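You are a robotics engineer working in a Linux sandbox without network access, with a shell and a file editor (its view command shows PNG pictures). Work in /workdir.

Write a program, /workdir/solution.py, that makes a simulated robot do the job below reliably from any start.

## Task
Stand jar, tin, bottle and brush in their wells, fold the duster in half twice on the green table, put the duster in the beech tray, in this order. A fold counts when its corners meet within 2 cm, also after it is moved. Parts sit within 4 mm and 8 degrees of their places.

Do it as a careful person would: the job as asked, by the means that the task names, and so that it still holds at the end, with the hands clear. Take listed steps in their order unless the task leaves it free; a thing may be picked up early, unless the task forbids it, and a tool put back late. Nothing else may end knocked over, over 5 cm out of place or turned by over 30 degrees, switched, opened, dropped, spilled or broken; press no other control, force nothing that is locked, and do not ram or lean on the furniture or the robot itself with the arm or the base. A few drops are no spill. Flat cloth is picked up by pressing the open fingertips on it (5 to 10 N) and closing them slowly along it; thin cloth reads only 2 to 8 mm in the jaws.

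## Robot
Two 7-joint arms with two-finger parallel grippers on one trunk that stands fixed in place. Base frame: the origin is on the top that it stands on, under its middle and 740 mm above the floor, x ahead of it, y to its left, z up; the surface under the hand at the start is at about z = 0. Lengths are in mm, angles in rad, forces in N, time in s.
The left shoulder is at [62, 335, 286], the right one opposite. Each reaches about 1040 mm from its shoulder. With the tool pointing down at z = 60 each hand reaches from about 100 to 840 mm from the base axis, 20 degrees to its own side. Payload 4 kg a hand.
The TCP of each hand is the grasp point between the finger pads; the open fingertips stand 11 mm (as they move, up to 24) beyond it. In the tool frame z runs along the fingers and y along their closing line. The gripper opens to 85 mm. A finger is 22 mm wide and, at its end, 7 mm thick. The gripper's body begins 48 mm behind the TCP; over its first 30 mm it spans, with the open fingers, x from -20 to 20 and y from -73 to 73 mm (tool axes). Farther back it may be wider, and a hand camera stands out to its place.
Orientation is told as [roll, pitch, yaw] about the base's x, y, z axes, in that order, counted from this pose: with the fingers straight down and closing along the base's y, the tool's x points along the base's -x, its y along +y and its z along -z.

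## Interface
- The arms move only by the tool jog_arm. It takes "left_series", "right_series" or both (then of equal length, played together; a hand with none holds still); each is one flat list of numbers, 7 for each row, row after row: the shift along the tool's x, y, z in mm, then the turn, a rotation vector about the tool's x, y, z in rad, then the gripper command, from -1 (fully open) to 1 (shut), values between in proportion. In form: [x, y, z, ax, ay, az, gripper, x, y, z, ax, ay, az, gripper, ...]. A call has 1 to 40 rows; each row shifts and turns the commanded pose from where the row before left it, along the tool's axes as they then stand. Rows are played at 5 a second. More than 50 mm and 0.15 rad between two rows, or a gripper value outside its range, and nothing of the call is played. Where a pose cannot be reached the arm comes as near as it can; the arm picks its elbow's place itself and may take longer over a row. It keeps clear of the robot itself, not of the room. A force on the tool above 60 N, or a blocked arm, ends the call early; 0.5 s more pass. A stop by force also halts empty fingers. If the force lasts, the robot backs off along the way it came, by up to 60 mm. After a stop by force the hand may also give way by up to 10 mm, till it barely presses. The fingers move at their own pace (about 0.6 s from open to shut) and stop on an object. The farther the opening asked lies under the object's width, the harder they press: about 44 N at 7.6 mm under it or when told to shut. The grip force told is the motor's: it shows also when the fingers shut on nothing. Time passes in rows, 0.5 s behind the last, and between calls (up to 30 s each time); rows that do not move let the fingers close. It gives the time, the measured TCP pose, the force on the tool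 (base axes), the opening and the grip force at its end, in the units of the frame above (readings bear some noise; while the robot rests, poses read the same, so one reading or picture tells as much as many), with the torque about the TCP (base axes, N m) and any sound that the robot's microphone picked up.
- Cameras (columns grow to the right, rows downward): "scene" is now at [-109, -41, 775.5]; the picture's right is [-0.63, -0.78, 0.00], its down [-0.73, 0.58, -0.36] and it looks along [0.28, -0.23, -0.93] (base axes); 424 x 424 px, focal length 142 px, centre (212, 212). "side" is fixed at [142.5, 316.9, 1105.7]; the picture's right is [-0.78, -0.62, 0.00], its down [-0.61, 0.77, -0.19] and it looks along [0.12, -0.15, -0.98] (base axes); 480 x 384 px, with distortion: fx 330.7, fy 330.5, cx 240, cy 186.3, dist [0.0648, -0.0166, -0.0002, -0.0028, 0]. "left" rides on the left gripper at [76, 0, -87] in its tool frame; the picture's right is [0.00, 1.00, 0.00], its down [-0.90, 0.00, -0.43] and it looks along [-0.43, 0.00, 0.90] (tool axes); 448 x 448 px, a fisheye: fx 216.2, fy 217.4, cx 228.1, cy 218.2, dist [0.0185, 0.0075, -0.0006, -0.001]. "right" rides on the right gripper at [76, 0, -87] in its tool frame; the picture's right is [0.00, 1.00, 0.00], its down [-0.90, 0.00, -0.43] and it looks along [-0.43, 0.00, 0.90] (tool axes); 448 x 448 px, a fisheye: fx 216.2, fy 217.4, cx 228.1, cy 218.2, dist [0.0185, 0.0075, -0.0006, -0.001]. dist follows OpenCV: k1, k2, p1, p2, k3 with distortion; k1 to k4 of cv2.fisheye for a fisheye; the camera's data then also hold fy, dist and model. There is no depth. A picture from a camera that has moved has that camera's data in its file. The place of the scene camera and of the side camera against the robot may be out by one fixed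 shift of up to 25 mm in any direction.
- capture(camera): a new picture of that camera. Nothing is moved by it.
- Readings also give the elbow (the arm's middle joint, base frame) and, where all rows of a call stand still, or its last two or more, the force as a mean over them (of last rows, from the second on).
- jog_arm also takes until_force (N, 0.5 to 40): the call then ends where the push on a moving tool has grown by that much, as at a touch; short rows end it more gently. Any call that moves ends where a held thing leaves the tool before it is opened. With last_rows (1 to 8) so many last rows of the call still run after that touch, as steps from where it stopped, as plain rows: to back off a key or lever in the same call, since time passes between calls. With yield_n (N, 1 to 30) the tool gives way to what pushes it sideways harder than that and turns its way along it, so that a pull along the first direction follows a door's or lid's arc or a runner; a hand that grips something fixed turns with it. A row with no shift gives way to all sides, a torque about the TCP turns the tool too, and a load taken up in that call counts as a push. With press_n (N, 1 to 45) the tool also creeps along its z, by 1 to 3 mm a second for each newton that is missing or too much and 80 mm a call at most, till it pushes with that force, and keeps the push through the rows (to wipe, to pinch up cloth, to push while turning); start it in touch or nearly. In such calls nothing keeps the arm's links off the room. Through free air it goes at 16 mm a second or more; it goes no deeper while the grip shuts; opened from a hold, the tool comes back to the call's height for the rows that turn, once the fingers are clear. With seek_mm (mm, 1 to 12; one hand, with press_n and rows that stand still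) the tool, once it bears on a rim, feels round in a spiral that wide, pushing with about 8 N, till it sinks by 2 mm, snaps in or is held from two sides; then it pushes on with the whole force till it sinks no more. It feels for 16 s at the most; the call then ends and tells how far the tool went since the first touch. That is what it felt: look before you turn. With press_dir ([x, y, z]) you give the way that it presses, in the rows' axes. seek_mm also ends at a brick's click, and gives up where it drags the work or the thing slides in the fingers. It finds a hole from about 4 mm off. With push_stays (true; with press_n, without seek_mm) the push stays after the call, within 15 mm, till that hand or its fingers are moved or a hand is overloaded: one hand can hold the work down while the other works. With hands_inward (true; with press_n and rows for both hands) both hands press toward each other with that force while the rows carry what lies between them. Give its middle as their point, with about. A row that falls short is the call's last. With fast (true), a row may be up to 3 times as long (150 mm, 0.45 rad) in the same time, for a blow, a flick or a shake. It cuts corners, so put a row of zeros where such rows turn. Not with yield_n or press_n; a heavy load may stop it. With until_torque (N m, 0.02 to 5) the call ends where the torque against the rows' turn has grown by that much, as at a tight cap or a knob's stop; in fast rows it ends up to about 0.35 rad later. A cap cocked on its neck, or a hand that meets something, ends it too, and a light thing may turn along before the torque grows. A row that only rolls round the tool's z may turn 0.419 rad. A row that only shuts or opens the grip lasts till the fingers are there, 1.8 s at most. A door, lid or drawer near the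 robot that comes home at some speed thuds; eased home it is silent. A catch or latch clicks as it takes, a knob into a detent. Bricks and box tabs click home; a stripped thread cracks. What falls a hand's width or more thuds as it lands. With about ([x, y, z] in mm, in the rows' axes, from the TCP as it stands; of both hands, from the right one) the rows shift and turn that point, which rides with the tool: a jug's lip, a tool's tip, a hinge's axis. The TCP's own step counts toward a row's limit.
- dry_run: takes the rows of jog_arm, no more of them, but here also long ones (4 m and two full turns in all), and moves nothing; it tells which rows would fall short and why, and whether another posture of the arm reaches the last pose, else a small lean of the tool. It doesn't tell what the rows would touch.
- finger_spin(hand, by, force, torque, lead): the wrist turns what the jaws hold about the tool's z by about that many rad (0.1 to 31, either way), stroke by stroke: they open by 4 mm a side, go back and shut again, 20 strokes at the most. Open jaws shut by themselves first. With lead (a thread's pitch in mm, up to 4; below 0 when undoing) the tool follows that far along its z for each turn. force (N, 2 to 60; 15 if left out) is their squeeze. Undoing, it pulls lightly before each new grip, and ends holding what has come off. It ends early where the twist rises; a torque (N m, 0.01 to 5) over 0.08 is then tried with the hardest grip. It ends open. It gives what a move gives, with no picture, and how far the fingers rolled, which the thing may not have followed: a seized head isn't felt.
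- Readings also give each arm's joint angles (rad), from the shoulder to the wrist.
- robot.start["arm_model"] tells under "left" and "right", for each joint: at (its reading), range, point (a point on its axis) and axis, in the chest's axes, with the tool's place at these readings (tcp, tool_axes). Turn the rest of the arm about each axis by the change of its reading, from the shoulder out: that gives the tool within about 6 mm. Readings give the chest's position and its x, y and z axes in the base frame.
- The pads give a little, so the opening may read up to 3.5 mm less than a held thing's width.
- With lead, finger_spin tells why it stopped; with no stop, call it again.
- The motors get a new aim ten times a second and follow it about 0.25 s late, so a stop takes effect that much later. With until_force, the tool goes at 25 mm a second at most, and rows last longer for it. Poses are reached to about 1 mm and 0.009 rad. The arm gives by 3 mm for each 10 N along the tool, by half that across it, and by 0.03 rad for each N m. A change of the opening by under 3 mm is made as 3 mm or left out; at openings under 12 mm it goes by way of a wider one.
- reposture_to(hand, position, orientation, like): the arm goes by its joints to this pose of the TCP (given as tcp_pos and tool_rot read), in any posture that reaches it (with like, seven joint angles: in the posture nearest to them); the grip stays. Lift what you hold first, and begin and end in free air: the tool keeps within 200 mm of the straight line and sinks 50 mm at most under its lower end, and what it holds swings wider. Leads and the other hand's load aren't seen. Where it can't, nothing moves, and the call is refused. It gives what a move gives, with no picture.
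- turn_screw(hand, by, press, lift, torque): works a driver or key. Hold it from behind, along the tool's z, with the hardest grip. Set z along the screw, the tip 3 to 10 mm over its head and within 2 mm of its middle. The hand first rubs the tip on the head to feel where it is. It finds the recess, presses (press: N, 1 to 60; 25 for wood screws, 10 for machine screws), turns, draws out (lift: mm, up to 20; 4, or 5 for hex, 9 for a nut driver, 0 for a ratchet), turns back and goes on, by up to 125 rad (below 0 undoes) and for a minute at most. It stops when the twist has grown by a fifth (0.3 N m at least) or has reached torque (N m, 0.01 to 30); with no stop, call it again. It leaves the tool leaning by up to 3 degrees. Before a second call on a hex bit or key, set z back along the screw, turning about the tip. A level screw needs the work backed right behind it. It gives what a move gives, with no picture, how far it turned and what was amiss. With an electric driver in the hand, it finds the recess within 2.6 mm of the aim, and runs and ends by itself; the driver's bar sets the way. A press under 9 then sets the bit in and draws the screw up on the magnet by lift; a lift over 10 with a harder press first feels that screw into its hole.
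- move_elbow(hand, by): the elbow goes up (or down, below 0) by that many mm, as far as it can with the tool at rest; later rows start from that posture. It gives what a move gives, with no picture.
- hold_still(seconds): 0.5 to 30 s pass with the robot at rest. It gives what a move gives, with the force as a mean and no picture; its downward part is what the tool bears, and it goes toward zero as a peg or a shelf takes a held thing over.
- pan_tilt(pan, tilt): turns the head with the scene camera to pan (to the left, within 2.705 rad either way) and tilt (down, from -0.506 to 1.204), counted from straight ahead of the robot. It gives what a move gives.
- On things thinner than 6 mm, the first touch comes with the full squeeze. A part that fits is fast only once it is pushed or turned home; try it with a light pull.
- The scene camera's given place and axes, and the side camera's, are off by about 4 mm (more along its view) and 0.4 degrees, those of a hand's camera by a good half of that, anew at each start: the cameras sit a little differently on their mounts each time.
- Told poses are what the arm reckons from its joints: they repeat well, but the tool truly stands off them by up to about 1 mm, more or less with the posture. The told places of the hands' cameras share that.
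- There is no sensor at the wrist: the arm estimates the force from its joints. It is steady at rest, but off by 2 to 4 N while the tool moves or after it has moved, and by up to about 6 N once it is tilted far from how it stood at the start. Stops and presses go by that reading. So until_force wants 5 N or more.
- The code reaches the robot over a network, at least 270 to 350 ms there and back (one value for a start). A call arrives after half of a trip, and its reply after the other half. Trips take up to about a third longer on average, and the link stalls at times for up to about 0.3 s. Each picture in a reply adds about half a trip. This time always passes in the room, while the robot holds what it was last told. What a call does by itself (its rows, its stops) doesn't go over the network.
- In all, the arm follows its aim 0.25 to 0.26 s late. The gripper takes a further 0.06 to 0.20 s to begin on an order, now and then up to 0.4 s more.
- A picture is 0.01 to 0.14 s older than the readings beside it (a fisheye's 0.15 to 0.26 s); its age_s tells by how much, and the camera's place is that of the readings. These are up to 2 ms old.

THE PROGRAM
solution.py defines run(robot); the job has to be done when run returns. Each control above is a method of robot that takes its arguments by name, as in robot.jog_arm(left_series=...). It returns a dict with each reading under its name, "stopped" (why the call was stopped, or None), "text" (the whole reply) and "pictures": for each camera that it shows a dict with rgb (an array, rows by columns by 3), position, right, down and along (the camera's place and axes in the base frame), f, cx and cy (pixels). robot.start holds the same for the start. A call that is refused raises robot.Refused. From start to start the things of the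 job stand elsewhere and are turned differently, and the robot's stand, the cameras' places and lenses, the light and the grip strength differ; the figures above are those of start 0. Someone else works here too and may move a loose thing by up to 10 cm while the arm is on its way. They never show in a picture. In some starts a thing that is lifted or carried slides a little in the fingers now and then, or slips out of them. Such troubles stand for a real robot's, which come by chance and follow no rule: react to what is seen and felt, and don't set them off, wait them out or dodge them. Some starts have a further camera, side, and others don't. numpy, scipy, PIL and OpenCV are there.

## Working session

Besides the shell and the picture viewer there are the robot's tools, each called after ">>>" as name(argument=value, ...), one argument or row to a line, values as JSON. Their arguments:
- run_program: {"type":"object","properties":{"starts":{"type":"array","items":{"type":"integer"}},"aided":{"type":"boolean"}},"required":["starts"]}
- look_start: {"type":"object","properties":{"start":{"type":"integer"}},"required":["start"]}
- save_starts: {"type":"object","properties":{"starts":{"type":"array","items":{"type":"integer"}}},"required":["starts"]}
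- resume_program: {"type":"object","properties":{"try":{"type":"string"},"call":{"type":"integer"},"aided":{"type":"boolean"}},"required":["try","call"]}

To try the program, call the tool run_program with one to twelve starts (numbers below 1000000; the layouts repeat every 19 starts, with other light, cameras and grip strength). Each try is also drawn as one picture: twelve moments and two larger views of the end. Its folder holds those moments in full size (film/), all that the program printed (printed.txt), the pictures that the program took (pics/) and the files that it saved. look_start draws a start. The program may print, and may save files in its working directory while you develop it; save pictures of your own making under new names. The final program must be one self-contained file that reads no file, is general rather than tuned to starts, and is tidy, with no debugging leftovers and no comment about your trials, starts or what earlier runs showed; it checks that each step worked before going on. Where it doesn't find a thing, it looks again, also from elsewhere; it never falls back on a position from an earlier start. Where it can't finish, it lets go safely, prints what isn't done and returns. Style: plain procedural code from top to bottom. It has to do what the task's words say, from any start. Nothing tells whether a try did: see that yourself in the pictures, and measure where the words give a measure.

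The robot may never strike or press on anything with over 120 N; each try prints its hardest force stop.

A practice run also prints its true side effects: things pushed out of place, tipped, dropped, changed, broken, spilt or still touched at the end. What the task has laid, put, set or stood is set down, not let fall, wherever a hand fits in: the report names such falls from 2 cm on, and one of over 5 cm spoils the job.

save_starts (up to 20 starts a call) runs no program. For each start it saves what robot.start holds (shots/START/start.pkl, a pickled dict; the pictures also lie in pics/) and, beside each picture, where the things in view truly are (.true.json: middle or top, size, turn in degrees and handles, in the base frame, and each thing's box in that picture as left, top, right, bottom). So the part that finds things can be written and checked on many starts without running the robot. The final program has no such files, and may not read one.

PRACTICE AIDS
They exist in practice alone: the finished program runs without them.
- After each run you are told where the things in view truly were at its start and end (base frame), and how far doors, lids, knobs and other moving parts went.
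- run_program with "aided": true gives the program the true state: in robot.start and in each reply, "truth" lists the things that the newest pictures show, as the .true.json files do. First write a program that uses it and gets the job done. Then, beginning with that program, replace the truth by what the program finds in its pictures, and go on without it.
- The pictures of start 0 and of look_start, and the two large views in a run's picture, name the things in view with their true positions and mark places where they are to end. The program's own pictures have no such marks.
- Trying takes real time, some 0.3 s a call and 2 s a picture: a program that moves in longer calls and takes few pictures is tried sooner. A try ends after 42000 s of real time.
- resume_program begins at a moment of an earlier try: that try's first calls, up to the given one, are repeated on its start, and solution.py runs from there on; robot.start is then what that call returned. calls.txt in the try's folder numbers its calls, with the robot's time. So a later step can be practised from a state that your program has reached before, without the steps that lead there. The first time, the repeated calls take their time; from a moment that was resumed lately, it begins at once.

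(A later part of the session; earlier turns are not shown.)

>>> run_program(
  aided=true,
  starts=[99,100,102,104,105,108,109,110,112,114,116,117],
)

```text
start 99: the program ran to its end; ended at 3001 s after 871 calls; force stops 0; side effects: none; picture: runs/139_start99/film.png
truly, at the start (base frame, mm): oak holder middle [187.0, -29.0, 14.0], turned 81.0 degrees; beeswax jar middle [317.0, 249.0, 27.0], turned 160.0 degrees; polish tin middle [261.0, -27.0, 19.0], turned -89.0 degrees; oil bottle middle [365.0, 43.0, 50.0], turned -15.0 degrees; stubby brush middle [337.0, 142.0, 53.0], turned -23.0 degrees; duster middle [113.0, 668.0, 25.0], its own corners [[68.0, 668.0, 2.0], [96.0, 756.0, 5.0], [167.0, 745.0, 1.0], [87.0, 558.0, 11.0]], 19% lying open; green table top [65.0, 160.0, 0.0], turned 90.0 degrees; beech tray top [326.0, 701.0, 4.0], turned 74.0 degrees; polish board middle [345.0, 80.0, 4.0], turned 90.0 degrees; beech tray middle [326.0, 701.0, 13.0], turned 74.0 degrees
truly, at the end (base frame, mm): oak holder middle [189.0, -40.0, 14.0], turned 80.0 degrees; beeswax jar middle [176.0, -108.0, 35.0], turned -151.0 degrees; polish tin middle [187.0, -53.0, 43.0], turned -172.0 degrees; oil bottle middle [196.0, -5.0, 50.0], turned -74.0 degrees; stubby brush middle [203.0, 39.0, 53.0], turned -93.0 degrees; duster middle [323.0, 429.0, 9.0], its own corners [[455.0, 494.0, 1.0], [437.0, 503.0, 19.0], [191.0, 544.0, 1.0], [341.0, 381.0, 5.0]], 46% lying open; green table top [65.0, 160.0, 0.0], turned 90.0 degrees; beech tray top [326.0, 701.0, 4.0], turned 74.0 degrees; beech tray middle [326.0, 701.0, 13.0], turned 74.0 degrees
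! I222 ! F1788 h12 ! ! ! ! F2773 h17 ! cap

start 100: the program ran to its end; ended at 2952 s after 866 calls; force stops 0; side effects: none; picture: runs/139_start100/film.png
truly, at the start (base frame, mm): oak holder middle [272.0, 97.0, 14.0], turned 70.0 degrees; beeswax jar middle [467.0, 270.0, 27.0], turned 82.0 degrees; polish tin middle [341.0, 59.0, 19.0], turned 87.0 degrees; oil bottle middle [479.0, 38.0, 50.0], turned 8.0 degrees; stubby brush middle [469.0, 143.0, 53.0], turned 90.0 degrees; duster middle [218.0, 718.0, 23.0], its own corners [[170.0, 733.0, 5.0], [242.0, 806.0, 3.0], [288.0, 788.0, 1.0], [250.0, 594.0, 14.0]], 23% lying open; green table top [165.0, 210.0, 0.0], turned 90.0 degrees; beech tray top [390.0, 714.0, 4.0], turned 89.0 degrees; polish board middle [441.0, 125.0, 4.0], turned 90.0 degrees; beech tray middle [390.0, 714.0, 13.0], turned 89.0 degrees
truly, at the end (base frame, mm): oak holder middle [280.0, 109.0, 14.0], turned 56.0 degrees; beeswax jar middle [241.0, 51.0, 35.0], turned -86.0 degrees; polish tin middle [272.0, 97.0, 43.0], turned -116.0 degrees; oil bottle middle [299.0, 137.0, 50.0], turned -95.0 degrees; stubby brush middle [324.0, 174.0, 53.0], turned 101.0 degrees; duster middle [368.0, -229.0, 6.0], its own corners [[214.0, -241.0, 8.0], [433.0, -100.0, 1.0], [456.0, -101.0, 8.0], [235.0, -262.0, 1.0]], 44% lying open; green table top [165.0, 210.0, 0.0], turned 90.0 degrees; beech tray top [390.0, 714.0, 4.0], turned 89.0 degrees
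! I529 F905 h14 q19/17 q41/21 q32/19 q44/21 F1847 h26 q38/23 q38/29 F2802 h29 ! cap

start 102: the program ran to its end; ended at 2947 s after 813 calls; force stops 0; side effects: none; picture: runs/139_start102/film.png
truly, at the start (base frame, mm): oak holder middle [109.0, 128.0, 14.0], turned -171.0 degrees; beeswax jar middle [309.0, 179.0, 27.0], turned -73.0 degrees; polish tin middle [390.0, -52.0, 19.0], turned -92.0 degrees; oil bottle middle [265.0, -71.0, 50.0], turned 40.0 degrees; stubby brush middle [318.0, 40.0, 53.0], turned 86.0 degrees; duster middle [62.0, 687.0, 24.0], its own corners [[11.0, 692.0, 1.0], [72.0, 765.0, 4.0], [138.0, 742.0, 3.0], [6.0, 599.0, 15.0]], 19% lying open; green table top [15.0, 110.0, 0.0], turned 90.0 degrees; beech tray top [280.0, 555.0, 4.0], turned 90.0 degrees; beech tray middle [280.0, 555.0, 13.0], turned 90.0 degrees; polish board middle [289.0, 24.0, 4.0], turned 86.0 degrees
truly, at the end (base frame, mm): oak holder middle [108.0, 134.0, 14.0], turned -172.0 degrees; beeswax jar middle [178.0, 143.0, 35.0], turned 26.0 degrees; polish tin middle [120.0, 136.0, 43.0], turned 144.0 degrees; oil bottle middle [74.0, 129.0, 50.0], turned 3.0 degrees; stubby brush middle [30.0, 123.0, 53.0], turned 35.0 degrees; duster middle [263.0, -78.0, 6.0], its own corners [[130.0, -239.0, 1.0], [116.0, 59.0, 15.0], [413.0, 75.0, 5.0], [416.0, -179.0, 1.0]], 84% lying open; green table top [15.0, 110.0, 0.0], turned 90.0 degrees; beech tray top [280.0, 555.0, 4.0], turned 90.0 degrees; beech tray middle [280.0, 555.0, 13.0], turned 90.0 degrees
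! I262 F752 h16 q15/10 t36/10 DONE993 ! F2525 h19 ! cap

start 104: the program ran to its end; ended at 2954 s after 868 calls; force stops 0; side effects: none; picture: runs/139_start104/film.png
truly, at the start (base frame, mm): oak holder middle [246.0, 18.0, 14.0], turned 58.0 degrees; beeswax jar middle [361.0, -27.0, 35.0], turned 114.0 degrees; polish tin middle [276.0, -83.0, 43.0], turned -30.0 degrees; oil bottle middle [410.0, -137.0, 15.0], turned -135.0 degrees; stubby brush middle [435.0, -33.0, 53.0], turned -133.0 degrees; duster middle [639.0, 600.0, 24.0], its own corners [[613.0, 649.0, 6.0], [717.0, 640.0, 4.0], [720.0, 562.0, 1.0], [525.0, 562.0, 11.0]], 20% lying open; green table top [230.0, 209.0, 0.0], turned 45.0 degrees; beech tray top [736.0, 378.0, 4.0], turned 44.0 degrees; polish board middle [371.0, -46.0, 4.0], turned 45.0 degrees; beech tray middle [736.0, 378.0, 13.0], turned 44.0 degrees
truly, at the end (base frame, mm): oak holder middle [246.0, 17.0, 14.0], turned 57.0 degrees; beeswax jar middle [207.0, -41.0, 35.0], turned 156.0 degrees; polish tin middle [238.0, 6.0, 43.0], turned 71.0 degrees; oil bottle middle [264.0, 48.0, 50.0], turned -93.0 degrees; stubby brush middle [288.0, 83.0, 53.0], turned -123.0 degrees; duster middle [505.0, 181.0, 5.0], its own corners [[710.0, 203.0, 1.0], [537.0, 32.0, 3.0], [295.0, 129.0, 4.0], [467.0, 365.0, 1.0]], 85% lying open; green table top [230.0, 209.0, 0.0], turned 45.0 degrees; beech tray top [736.0, 378.0, 4.0], turned 44.0 degrees
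! I253 F1571 h20 q23/18 q35/19 q29/20 q34/22 F2548 h28 q36/24 ! q37/22 ! q36/23 ! q37/23 cap

start 105: the program ran to its end; ended at 2952 s after 881 calls; force stops 0; side effects: none; picture: runs/139_start105/film.png
truly, at the start (base frame, mm): oak holder middle [293.0, 153.0, 14.0], turned -73.0 degrees; beeswax jar middle [402.0, 289.0, 27.0], turned 87.0 degrees; polish tin middle [470.0, 110.0, 43.0], turned -38.0 degrees; oil bottle middle [433.0, 44.0, 50.0], turned -130.0 degrees; stubby brush middle [466.0, 185.0, 53.0], turned -175.0 degrees; duster middle [189.0, 670.0, 23.0], its own corners [[146.0, 665.0, 1.0], [183.0, 769.0, 8.0], [246.0, 734.0, 1.0], [150.0, 624.0, 1.0]], 16% lying open; green table top [165.0, 210.0, 0.0], turned 90.0 degrees; beech tray top [425.0, 692.0, 4.0], turned 76.0 degrees; polish board middle [444.0, 139.0, 4.0], turned 87.0 degrees; beech tray middle [425.0, 692.0, 13.0], turned 76.0 degrees
truly, at the end (base frame, mm): oak holder middle [294.0, 145.0, 14.0], turned -74.0 degrees; beeswax jar middle [275.0, 212.0, 35.0], turned -17.0 degrees; polish tin middle [290.0, 159.0, 43.0], turned -142.0 degrees; oil bottle middle [304.0, 112.0, 50.0], turned -69.0 degrees; stubby brush middle [316.0, 68.0, 53.0], turned -113.0 degrees; duster middle [370.0, -138.0, 3.0], its own corners [[232.0, 30.0, 1.0], [225.0, -262.0, 16.0], [516.0, -304.0, 1.0], [527.0, 5.0, 10.0]], 95% lying open; green table top [165.0, 210.0, 0.0], turned 90.0 degrees; beech tray top [426.0, 693.0, 4.0], turned 76.0 degrees
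! I190 F538 h30 q40/34 F841 h10 q16/15 t26/21 t16/9 DONE1084 t31/25 F1613 h17 q13/17 q52/8 t51/39 F2159 h21 q29/25 ! q29/24 q32/28 q26/25 cap

start 108: the program ran to its end; ended at 2987 s after 911 calls; force stops 0; side effects: none; picture: runs/139_start108/film.png
truly, at the start (base frame, mm): oak holder middle [175.0, 33.0, 14.0], turned 45.0 degrees; beeswax jar middle [358.0, 249.0, 27.0], turned -24.0 degrees; polish tin middle [446.0, 177.0, 19.0], turned 89.0 degrees; oil bottle middle [339.0, 0.0, 50.0], turned 166.0 degrees; stubby brush middle [373.0, 98.0, 53.0], turned 90.0 degrees; duster middle [106.0, 713.0, 21.0], its own corners [[63.0, 708.0, 1.0], [71.0, 816.0, 23.0], [171.0, 782.0, 1.0], [77.0, 671.0, 1.0]], 19% lying open; green table top [65.0, 160.0, 0.0], turned 90.0 degrees; beech tray top [331.0, 608.0, 4.0], turned 92.0 degrees; polish board middle [345.0, 80.0, 4.0], turned 90.0 degrees; beech tray middle [331.0, 608.0, 13.0], turned 92.0 degrees
truly, at the end (base frame, mm): oak holder middle [174.0, 33.0, 14.0], turned 45.0 degrees; beeswax jar middle [126.0, -17.0, 35.0], turned -5.0 degrees; polish tin middle [164.0, 24.0, 43.0], turned -159.0 degrees; oil bottle middle [198.0, 57.0, 50.0], turned 164.0 degrees; stubby brush middle [229.0, 89.0, 53.0], turned 74.0 degrees; duster middle [297.0, -244.0, 3.0], its own corners [[483.0, -360.0, 8.0], [190.0, -422.0, 10.0], [112.0, -138.0, 11.0], [402.0, -63.0, 1.0]], 95% lying open; green table top [65.0, 160.0, 0.0], turned 90.0 degrees; beech tray top [331.0, 608.0, 4.0], turned 92.0 degrees; beech tray middle [331.0, 608.0, 13.0], turned 92.0 degrees
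! I231 F720 h11 q21/18 q71/29 F1429 h17 q35/14 ! q35/17 ! q35/15 ! q34/14 ! q34/18 ! q34/18 ! q34/16 cap

start 109: the program ran to its end; ended at 3181 s after 918 calls; force stops 0; side effects: none; picture: runs/139_start109/film.png
truly, at the start (base frame, mm): oak holder middle [111.0, 64.0, 14.0], turned -89.0 degrees; beeswax jar middle [230.0, 290.0, 27.0], turned -69.0 degrees; polish tin middle [336.0, 175.0, 43.0], turned -179.0 degrees; oil bottle middle [339.0, 46.0, 50.0], turned 66.0 degrees; stubby brush middle [275.0, 163.0, 53.0], turned 134.0 degrees; duster middle [-6.0, 765.0, 20.0], its own corners [[-46.0, 794.0, 1.0], [27.0, 856.0, 7.0], [96.0, 798.0, 1.0], [-65.0, 727.0, 1.0]], 19% lying open; green table top [15.0, 210.0, 0.0], turned 90.0 degrees; beech tray top [263.0, 720.0, 4.0], turned 81.0 degrees; polish board middle [295.0, 130.0, 4.0], turned 90.0 degrees; beech tray middle [263.0, 720.0, 13.0], turned 81.0 degrees
truly, at the end (base frame, mm): oak holder middle [111.0, 64.0, 14.0], turned -89.0 degrees; beeswax jar middle [109.0, 132.0, 35.0], turned 97.0 degrees; polish tin middle [111.0, 78.0, 43.0], turned -148.0 degrees; oil bottle middle [112.0, 29.0, 50.0], turned 68.0 degrees; stubby brush middle [113.0, -15.0, 53.0], turned 119.0 degrees; duster middle [286.0, -100.0, 10.0], its own corners [[203.0, -145.0, 8.0], [222.0, -175.0, 22.0], [221.0, -177.0, 21.0], [239.0, -150.0, 7.0]], 26% lying open; green table top [15.0, 210.0, 0.0], turned 90.0 degrees; beech tray top [263.0, 720.0, 4.0], turned 81.0 degrees; beech tray middle [263.0, 720.0, 13.0], turned 81.0 degrees
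! I225 F963 h30 q38/17 q37/21 q37/21 q39/20 F2856 h42 q44/23 q50/23 q33/19 q39/31 cap

start 110: the program ran to its end; ended at 2999 s after 971 calls; force stops 0; side effects: none; picture: runs/139_start110/film.png
truly, at the start (base frame, mm): oak holder middle [134.0, 60.0, 14.0], turned -60.0 degrees; beeswax jar middle [304.0, -90.0, 35.0], turned 16.0 degrees; polish tin middle [141.0, -168.0, 43.0], turned -113.0 degrees; oil bottle middle [277.0, -203.0, 15.0], turned 44.0 degrees; stubby brush middle [358.0, -14.0, 45.0], turned -95.0 degrees; duster middle [507.0, 472.0, 26.0], its own corners [[464.0, 505.0, 1.0], [573.0, 539.0, 9.0], [604.0, 497.0, 1.0], [409.0, 470.0, 1.0]], 18% lying open; green table top [88.0, 138.0, 0.0], turned 45.0 degrees; beech tray top [637.0, 301.0, 4.0], turned 42.0 degrees; polish board middle [231.0, -119.0, 4.0], turned 43.0 degrees; beech tray middle [637.0, 301.0, 13.0], turned 42.0 degrees
truly, at the end (base frame, mm): oak holder middle [134.0, 61.0, 14.0], turned -60.0 degrees; beeswax jar middle [100.0, 121.0, 35.0], turned 17.0 degrees; polish tin middle [127.0, 73.0, 43.0], turned 139.0 degrees; oil bottle middle [152.0, 31.0, 50.0], turned 99.0 degrees; stubby brush middle [174.0, -7.0, 53.0], turned -93.0 degrees; duster middle [457.0, 202.0, 13.0], its own corners [[325.0, 178.0, 1.0], [380.0, 230.0, 5.0], [563.0, 103.0, 4.0], [434.0, 113.0, 19.0]], 31% lying open; green table top [88.0, 138.0, 0.0], turned 45.0 degrees; beech tray top [639.0, 302.0, 4.0], turned 42.0 degrees
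! I242 F424 h19 q24/18 q29/19 q16/15 t37/14 t37/16 ! t38/27 F910 h10 q27/17 q26/16 t39/31 F1947 h32 q36/15 t33/15 t30/25 t26/13 DONE2185 t27/13 ! cap

start 112: the program ran to its end; ended at 2959 s after 960 calls; force stops 0; side effects: none; picture: runs/139_start112/film.png
truly, at the start (base frame, mm): oak holder middle [278.0, 169.0, 14.0], turned 98.0 degrees; beeswax jar middle [402.0, 336.0, 27.0], turned -117.0 degrees; polish tin middle [478.0, 134.0, 43.0], turned -93.0 degrees; oil bottle middle [414.0, 95.0, 50.0], turned -146.0 degrees; stubby brush middle [362.0, 177.0, 45.0], turned -1.0 degrees; duster middle [140.0, 771.0, 24.0], its own corners [[81.0, 776.0, 1.0], [164.0, 864.0, 1.0], [203.0, 836.0, 1.0], [162.0, 642.0, 1.0]], 22% lying open; green table top [165.0, 260.0, 0.0], turned 90.0 degrees; beech tray top [410.0, 760.0, 4.0], turned 86.0 degrees; beech tray middle [410.0, 760.0, 13.0], turned 86.0 degrees; polish board middle [449.0, 177.0, 4.0], turned 86.0 degrees
truly, at the end (base frame, mm): oak holder middle [278.0, 169.0, 14.0], turned 98.0 degrees; beeswax jar middle [286.0, 101.0, 35.0], turned -49.0 degrees; polish tin middle [280.0, 156.0, 43.0], turned -39.0 degrees; oil bottle middle [273.0, 205.0, 50.0], turned -93.0 degrees; stubby brush middle [266.0, 247.0, 53.0], turned 52.0 degrees; duster middle [476.0, -193.0, 7.0], its own corners [[546.0, 7.0, 8.0], [314.0, -144.0, 16.0], [410.0, -307.0, 11.0], [422.0, -210.0, 8.0]], 53% lying open; green table top [165.0, 260.0, 0.0], turned 90.0 degrees; beech tray top [411.0, 766.0, 4.0], turned 86.0 degrees
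! I205 F654 h21 q26/21 ! q27/21 ! q27/22 ! q27/23 F1115 h31 ! F1610 h20 q21/16 ! q23/18 ! q25/15 ! q25/16 ! q27/18 ! q28/18 ! q28/19 F2352 h15 q18/18 q17/18 q22/16 t16/14 t28/13 DONE2672 t21/15 t207/99 cap

start 114: the program ran to its end; ended at 2956 s after 894 calls; force stops 0; side effects: none; picture: runs/139_start114/film.png
truly, at the start (base frame, mm): oak holder middle [177.0, 73.0, 14.0], turned -39.0 degrees; beeswax jar middle [340.0, -3.0, 27.0], turned 108.0 degrees; polish tin middle [149.0, -131.0, 43.0], turned -45.0 degrees; oil bottle middle [254.0, -228.0, 15.0], turned -135.0 degrees; stubby brush middle [270.0, -52.0, 53.0], turned 97.0 degrees; duster middle [434.0, 460.0, 25.0], its own corners [[389.0, 485.0, 1.0], [495.0, 543.0, 7.0], [527.0, 482.0, 1.0], [379.0, 440.0, 1.0]], 17% lying open; green table top [88.0, 138.0, 0.0], turned 45.0 degrees; beech tray top [647.0, 341.0, 4.0], turned 63.0 degrees; polish board middle [230.0, -117.0, 4.0], turned 45.0 degrees; beech tray middle [647.0, 341.0, 13.0], turned 63.0 degrees
truly, at the end (base frame, mm): oak holder middle [177.0, 73.0, 14.0], turned -39.0 degrees; beeswax jar middle [122.0, 118.0, 35.0], turned 84.0 degrees; polish tin middle [167.0, 81.0, 43.0], turned 6.0 degrees; oil bottle middle [204.0, 51.0, 50.0], turned 87.0 degrees; stubby brush middle [238.0, 23.0, 53.0], turned 117.0 degrees; duster middle [382.0, 212.0, 4.0], its own corners [[193.0, 207.0, 30.0], [384.0, 23.0, 14.0], [603.0, 216.0, 4.0], [367.0, 355.0, 1.0]], 86% lying open; green table top [88.0, 138.0, 0.0], turned 45.0 degrees; beech tray top [647.0, 342.0, 4.0], turned 63.0 degrees
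! I234 F812 h22 ! F1473 h30 q21/22 q22/19 q18/17 t29/10 DONE1749 t86/38 F2225 h24 q42/46 cap

start 116: the program ran to its end; ended at 2969 s after 830 calls; force stops 0; side effects: none; picture: runs/139_start116/film.png
truly, at the start (base frame, mm): oak holder middle [260.0, 60.0, 14.0], turned -51.0 degrees; beeswax jar middle [456.0, 116.0, 35.0], turned -144.0 degrees; polish tin middle [418.0, -67.0, 43.0], turned -46.0 degrees; oil bottle middle [546.0, -15.0, 15.0], turned -92.0 degrees; stubby brush middle [468.0, 34.0, 53.0], turned 96.0 degrees; duster middle [151.0, 599.0, 26.0], its own corners [[111.0, 634.0, 1.0], [185.0, 680.0, 4.0], [239.0, 646.0, 1.0], [103.0, 578.0, 35.0]], 15% lying open; green table top [165.0, 110.0, 0.0], turned 90.0 degrees; beech tray top [426.0, 533.0, 4.0], turned 80.0 degrees; polish board middle [445.0, 30.0, 4.0], turned 90.0 degrees; beech tray middle [426.0, 533.0, 13.0], turned 80.0 degrees
truly, at the end (base frame, mm): oak holder middle [261.0, 60.0, 14.0], turned -51.0 degrees; beeswax jar middle [218.0, 113.0, 35.0], turned 135.0 degrees; polish tin middle [253.0, 70.0, 43.0], turned -112.0 degrees; oil bottle middle [284.0, 33.0, 50.0], turned -15.0 degrees; stubby brush middle [312.0, -2.0, 53.0], turned 180.0 degrees; duster middle [416.0, -251.0, 3.0], its own corners [[311.0, -437.0, 1.0], [263.0, -149.0, 1.0], [520.0, -67.0, 1.0], [568.0, -351.0, 1.0]], 89% lying open; green table top [165.0, 110.0, 0.0], turned 90.0 degrees; beech tray top [427.0, 533.0, 4.0], turned 79.0 degrees
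! I232 F1078 h34 q38/14 t59/42 F2165 h15 q14/15 t13/17 t36/36 cap

start 117: the program ran to its end; ended at 2978 s after 909 calls; force stops 0; side effects: none; picture: runs/139_start117/film.png
truly, at the start (base frame, mm): oak holder middle [223.0, 172.0, 14.0], turned 42.0 degrees; beeswax jar middle [377.0, 208.0, 35.0], turned 90.0 degrees; polish tin middle [500.0, 174.0, 19.0], turned 90.0 degrees; oil bottle middle [436.0, 102.0, 50.0], turned -179.0 degrees; stubby brush middle [427.0, 220.0, 53.0], turned -1.0 degrees; duster middle [172.0, 727.0, 26.0], its own corners [[128.0, 743.0, 1.0], [207.0, 823.0, 6.0], [238.0, 785.0, 1.0], [129.0, 663.0, 1.0]], 18% lying open; green table top [115.0, 210.0, 0.0], turned 90.0 degrees; beech tray top [375.0, 719.0, 4.0], turned 107.0 degrees; polish board middle [395.0, 130.0, 4.0], turned 90.0 degrees; beech tray middle [375.0, 719.0, 13.0], turned 107.0 degrees
truly, at the end (base frame, mm): oak holder middle [213.0, 169.0, 14.0], turned 43.0 degrees; beeswax jar middle [162.0, 122.0, 35.0], turned 105.0 degrees; polish tin middle [203.0, 159.0, 43.0], turned 63.0 degrees; oil bottle middle [238.0, 192.0, 50.0], turned 178.0 degrees; stubby brush middle [270.0, 223.0, 53.0], turned -17.0 degrees; duster middle [189.0, -145.0, 8.0], its own corners [[187.0, 22.0, 2.0], [264.0, -246.0, 14.0], [185.0, -295.0, 19.0], [205.0, 8.0, 12.0]], 33% lying open; green table top [115.0, 210.0, 0.0], turned 90.0 degrees; beech tray top [377.0, 720.0, 4.0], turned 107.0 degrees
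! I275 F631 h12 q14/14 t57/7 DONE840 t23/10 t35/25 F1204 h22 F1569 h17 q11/13 t42/26 t32/21 ! t33/22 F2115 h13 q22/23 q20/24 ! q21/22 q38/32 F2647 h28 ! cap
```

```bash
cd /workdir && ls runs/139_start102 && cat dev/harness.py && cat dev/seq.py
```

```text
calls.txt
film
film.png
log.txt
pics
printed.txt
rec.jsonl
s032.png
s034.png
s035.png
s039.png
s040.png
s042.png
s043.png
s044.png
s046.png
s052.png
s055.png
s056.png
s058.png
s059.png
s060.png
s061.png
s062.png
s064.png
s065.png
s066.png
s067.png
s068.png
s069.png
s070.png
s071.png
s072.png
s073.png
s074.png
s075.png
s076.png
s077.png
s078.png
s079.png
s080.png
s081.png
s082.png
s084.png
s085.png
s086.png
s087.png
s088.png
solution.py
v001.pkl
v002.pkl
v003.pkl
v004.pkl
v005.pkl
v006.pkl
v007.pkl
v008.pkl
v009.pkl
v010.pkl
v011.pkl
v012.pkl
v013.pkl
v014.pkl
v015.pkl
v016.pkl
v017.pkl
v018.pkl
v019.pkl
v020.pkl
v021.pkl
v022.pkl
v023.pkl
v024.pkl
v025.pkl
v026.pkl
v027.pkl
v028.pkl
v029.pkl
v030.pkl
v031.pkl
v032.pkl
v033.pkl
v034.pkl
v035.pkl
v036.pkl
v037.pkl
v038.pkl
v039.pkl
v040.pkl
v041.pkl
v042.pkl
v043.pkl
v044.pkl
v045.pkl
v046.pkl
v047.pkl
v048.pkl
v049.pkl
v050.pkl
v051.pkl
v052.pkl
v053.pkl
v054.pkl
v055.pkl
v056.pkl
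v057.pkl
v058.pkl
v059.pkl
v060.pkl
v061.pkl
v062.pkl
v063.pkl
v064.pkl
v065.pkl
v066.pkl
v067.pkl
v068.pkl
v069.pkl
v070.pkl
v071.pkl
v072.pkl
v073.pkl
v074.pkl
v075.pkl
v076.pkl
v077.pkl
v078.pkl
v079.pkl
v080.pkl
v081.pkl
v082.pkl
v083.pkl
v084.pkl
v085.pkl
v086.pkl
v087.pkl
v088.pkl
v089.pkl
v090.pkl
v091.pkl
v092.pkl


# ================= development harness
import time, pickle, traceback
class Spy:
    def __init__(s,robot):
        s.r=robot; s.start=robot.start; s.Refused=robot.Refused; s.n=0; s.truth=robot.start.get('truth'); s.k=0; s.quiet=False; s.t0=time.time()
    def __getattr__(s,name):
        f=getattr(s.r,name)
        def g(**k):
            r=f(**k); s.n+=1
            if r.get('truth'): s.truth=r['truth']
            odd=[l for l in r['text'].split('\n') if not l.startswith(('left_','right_','chest','head','time','left joints','right joints','truth'))and l.strip() and 'as much as was asked' not in l and 'sank and bears' not in l]
            if name=='capture':
                s.k+=1
                if not s.quiet: print(f'   [{s.n}] picture v{s.k:03d} {k["camera"]}')
                pickle.dump(dict(picture=r['pictures'][k['camera']],camera=k['camera'],truth=r.get('truth'),readings={a:b for a,b in arm['readings'].items() if a not in('pictures','truth')},
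                                 scene={a:b for a,b in scene.items() if 'views' not in a}),open(f'v{s.k:03d}.pkl','wb'))
            elif odd and name!='dry_run': print(f'   [{s.n}] {name} t={r.get("time_s")}',[o[:200] for o in odd])
            return r
        return g
def truth(name):
    T=arm['robot'].truth; T=T['things'] if isinstance(T,dict) else T
    for t in T:
        if name in t['name'] and 'centre' in t: return t
def show(h):
    r=arm['readings']; print('   ',h,r[h+'_tcp_pos'],r[h+'_tool_rot'],'F',r[h+'_contact_force'],'open',r[h+'_opening'],'ff',r[h+'_finger_force'],r[h+'_joint angles'],'elbow off',round(float(norm(elbow_and_wrist(h,pose_of(h))[0]-r[h+'_elbow']))))
def clock(tag=''): print(f'   == {tag} call {arm["robot"].n} sim {arm["readings"]["time_s"]} wall {time.time()-arm["robot"].t0:.0f}')

import builtins
_log=open('log.txt','w')
def print(*a,**k):
    """everything goes to log.txt; only marked lines to the console"""
    builtins.print(*a,file=_log,flush=True)
    if a and isinstance(a[0],str) and a[0].startswith(('TROUBLE','Not ','!')): builtins.print(*a)
def resume(robot,run,k):
    """take up the scene of an earlier run's k-th picture"""
    spy=Spy(robot); arm['robot']=spy; note(robot.start)
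    scene.update(pickle.load(open(f'/workdir/runs/{run}/v{k:03d}.pkl','rb'))['scene'])
    for h in HANDS: arm[h,'opening'],arm[h,'load'],arm[h,'missed']=opening_of(h),NO_LOAD,[]
    return spy
def true_corners():
    t=truth('duster') if arm['robot'].truth else None
    return None if t is None else np.array(t['own_corners'])
def report(sight):
    C=true_corners(); k=arm['robot'].k
    print(f'sight v{k:03d} t={arm["readings"]["time_s"]:.0f} area {sight["area"]:.2f} whole {sight["whole"]}',[(round(c[0],2),c[1][:2].round().tolist()) for c in sight['crosses']])
    if C is not None: print('   true',C.round().tolist(),truth('duster')['lies_open'],'gaps',[round(float(norm(C[i]-C[j]))) for i in range(4) for j in range(i)])
    cv2.imwrite(f's{k:03d}.png',draw_sight(sight,C))
def draw_sight(sight,C=None):
    P=sight['points']; im=sample(sight['view']['rgb'],project(sight['view'],P)).clip(0,255).astype(np.uint8)[::-1,::-1,::-1].copy()
    px=lambda p:tuple(int(round(v)) for v in ((P[-1,-1]-p)[1::-1]/2))
    for p in sight['outline'][::3]: im[px(p)[::-1]]=(0,255,255)
    for k,t in enumerate(sight['traces'][:3]):
        if len(t)>20: cv2.polylines(im,[np.array([px(p) for p in t])],False,((0,160,0),(0,140,255),(0,0,0))[k],1); cv2.putText(im,str(4*len(t)-4),px(t[len(t)//2]),0,.35,(0,255,255))
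    for s,p,arms in sight['crosses']:
        for a in arms: cv2.line(im,px(p),px(p+a*16),(0,0,255),1)
        cv2.putText(im,f'{s:.1f}',px(p-arms.sum(0)*25),0,.35,(255,255,255))
    for q in (C if C is not None else []): cv2.circle(im,px(q),2,(255,0,255),-1)
    return im
# end of shared
def closeup(point,name,hands=HANDS,slant=0.0,side=None,dist=140,half=45):
    v=look_at(point,dist,list(hands),slant=slant,side=side); c=project(v,point); r=half*v['f']/norm(point-v['position'])
    g=np.stack(np.meshgrid(np.linspace(-r,r,300),np.linspace(-r,r,300)),-1)+c
    im=bgr8(sample(v['rgb'],g))
    C=true_corners()
    for q in (C if C is not None else []): cv2.circle(im,tuple(int(x) for x in (project(v,q)-c+r)/r*150),2,(255,0,255),-1)
    cv2.putText(im,name,(2,12),0,.45,(255,255,255)); arm.setdefault('crops',[]).append(im); save_crops(); return v
def bgr8(im): return np.clip(im,0,255).astype(np.uint8)[...,::-1].copy()
def save_crops(n=5):
    ims=list(arm['crops'])
    while len(ims)%n: ims.append(ims[0]*0)
    cv2.imwrite('/workdir/out/crops.png' if False else 'crops.png',np.vstack([np.hstack(ims[k:k+n]) for k in range(0,len(ims),n)]))

import json
def gaps():
    C=true_corners(); return [] if C is None else [round(float(norm(C[i]-C[j]))) for i in range(4) for j in range(i)]
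def shot(tag,cam,point,half=170,n=5):
    v=capture(cam); c=project(v,point); r=half*v['f']/norm(point-v['position'])
    g=np.stack(np.meshgrid(np.linspace(-r,r,300),np.linspace(-r,r,300)),-1)
    flip=-1 if v['axes'][2,1]>0 else 1
    im=bgr8(sample(v['rgb'],flip*g+c))
    cv2.putText(im,tag,(2,12),0,.45,(0,255,255)); arm.setdefault('crops',[]).append(im); save_crops(n)
def rel(tag,way,look=True):
    if look: capture('scene')
    C=true_corners(); m=C.mean(0); a=across(way)
    print('!',tag,' '.join(f'({(c-m)@way:.0f},{(c-m)@a:.0f},z{c[2]:.0f})' for c in C),[opening_of(h) for h in HANDS])
def plain(x):
    if isinstance(x,dict): return {k:plain(v) for k,v in x.items() if k not in('paths','take','path','lines')}
    return np.round(x,3).tolist() if isinstance(x,(np.ndarray,np.floating)) else x
OUT=[]; CAP=1300
class Enough(BaseException): pass
def record(stage,sight,m,smoothed=False):
    if stage==0 and arm['readings']['time_s']>CAP: raise Enough
    C=true_corners(); p=arm.get('plan') or {}
    d=dict(stage=stage,v=arm['robot'].k,call=arm['robot'].n,t=arm['readings']['time_s'],area=sight['area'],smoothed=smoothed,C=None if C is None else C.tolist(),m=plain(m),plan=plain(p),lifted=arm.get('lifted'),shut=arm.get('shut'),tray=bool(ground(sight['box'][0])==TRAY_FLOOR))
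    if stage==2:
        d.update(judge=plain(arm.pop('judge',None)),last=scene['last fold'].tolist(),box=plain(np.r_[sight['box'][0][:2],sight['box'][1:]]),traybox=plain(np.r_[scene['solids']['tray'][0][0][:2],scene['solids']['tray'][0][1]]),var=arm.get('var'))
        if 'path' in p: d.update(endlean=plain(lean_of(p['path'][1][-1])),takelean=plain(lean_of(p['take'][1])))
    if 'paths' in p: d['leans']=[lean_of(p['paths'][h][1][-1]).round(2).tolist() for h in HANDS]; d['swing']=float(wrap(angle_of(p['lines'][-1])-angle_of(p['lines'][0]))); d['takeleans']=[lean_of(p['take'][h][1]).round(2).tolist() for h in HANDS]
    open('rec.jsonl','a').write(json.dumps(d,default=float)+'\n')
    g=gaps()
    if stage==2: OUT.append(('t' if d['tray'] else 'q')+(str(max(g)) if g else '')+f'/{min(m["gap"],99):.0f}')
    elif g and stage!=0: OUT.append(f'F{d["t"]:.0f}' if stage=='flat' else ('x' if m is None else 'h')+str(sorted(g)[1]))
def held(tag,hand,way):
    if arm['robot'].truth:
        capture('scene'); C=true_corners()
        if C is not None:
            C=C-tips_of(pose_of(hand)); a=across(way)
            print(tag,' '.join(f'({c@way:.0f},{c@a:.0f},{c[2]:.0f})' for c in C),opening_of(hand))
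import sys,glob,re
for d in sorted(glob.glob(f'/workdir/runs/{sys.argv[1]}_*')):
    out=[];cur=None
    for l in open(d+'/log.txt'):
        if l.startswith('sight'):
            m=re.match(r'sight v(\d+) t=(\d+) area ([\d.]+)',l); cur=dict(v=int(m[1]),t=int(m[2]),a=float(m[3]),tips=[],act='',lines=0); out.append(cur)
        elif cur is None: continue
        elif l.startswith('tip'): cur['tips'].append(float(l.split()[-1]))
        elif l.startswith('line'): cur['lines']+=1
        elif l.startswith('hang'): cur['act']+='H'
        elif l.startswith('fold plan'): cur['act']+='p'
        elif l.startswith('stow'): cur['act']+='C'
        elif l.startswith('pair'):
            s=int(l.split()[2]); cur['act']+='X' if s==330 else 'F' if s>250 else 'S' if s>135 or cur['a']>.6 or cur['a']<.43 else '2'
        elif l.startswith('Looking'): cur['act']+='!'
    print(d[-2:],int(d[-2:])%19,' '.join(f"{round(c['a']*100)}"+(f"[{sum(t>27 for t in c['tips'])}{sum(t>24 for t in c['tips'])}{len(c['tips'])}]" if c['a']>.8 else '')+c['act'] for c in out))
```

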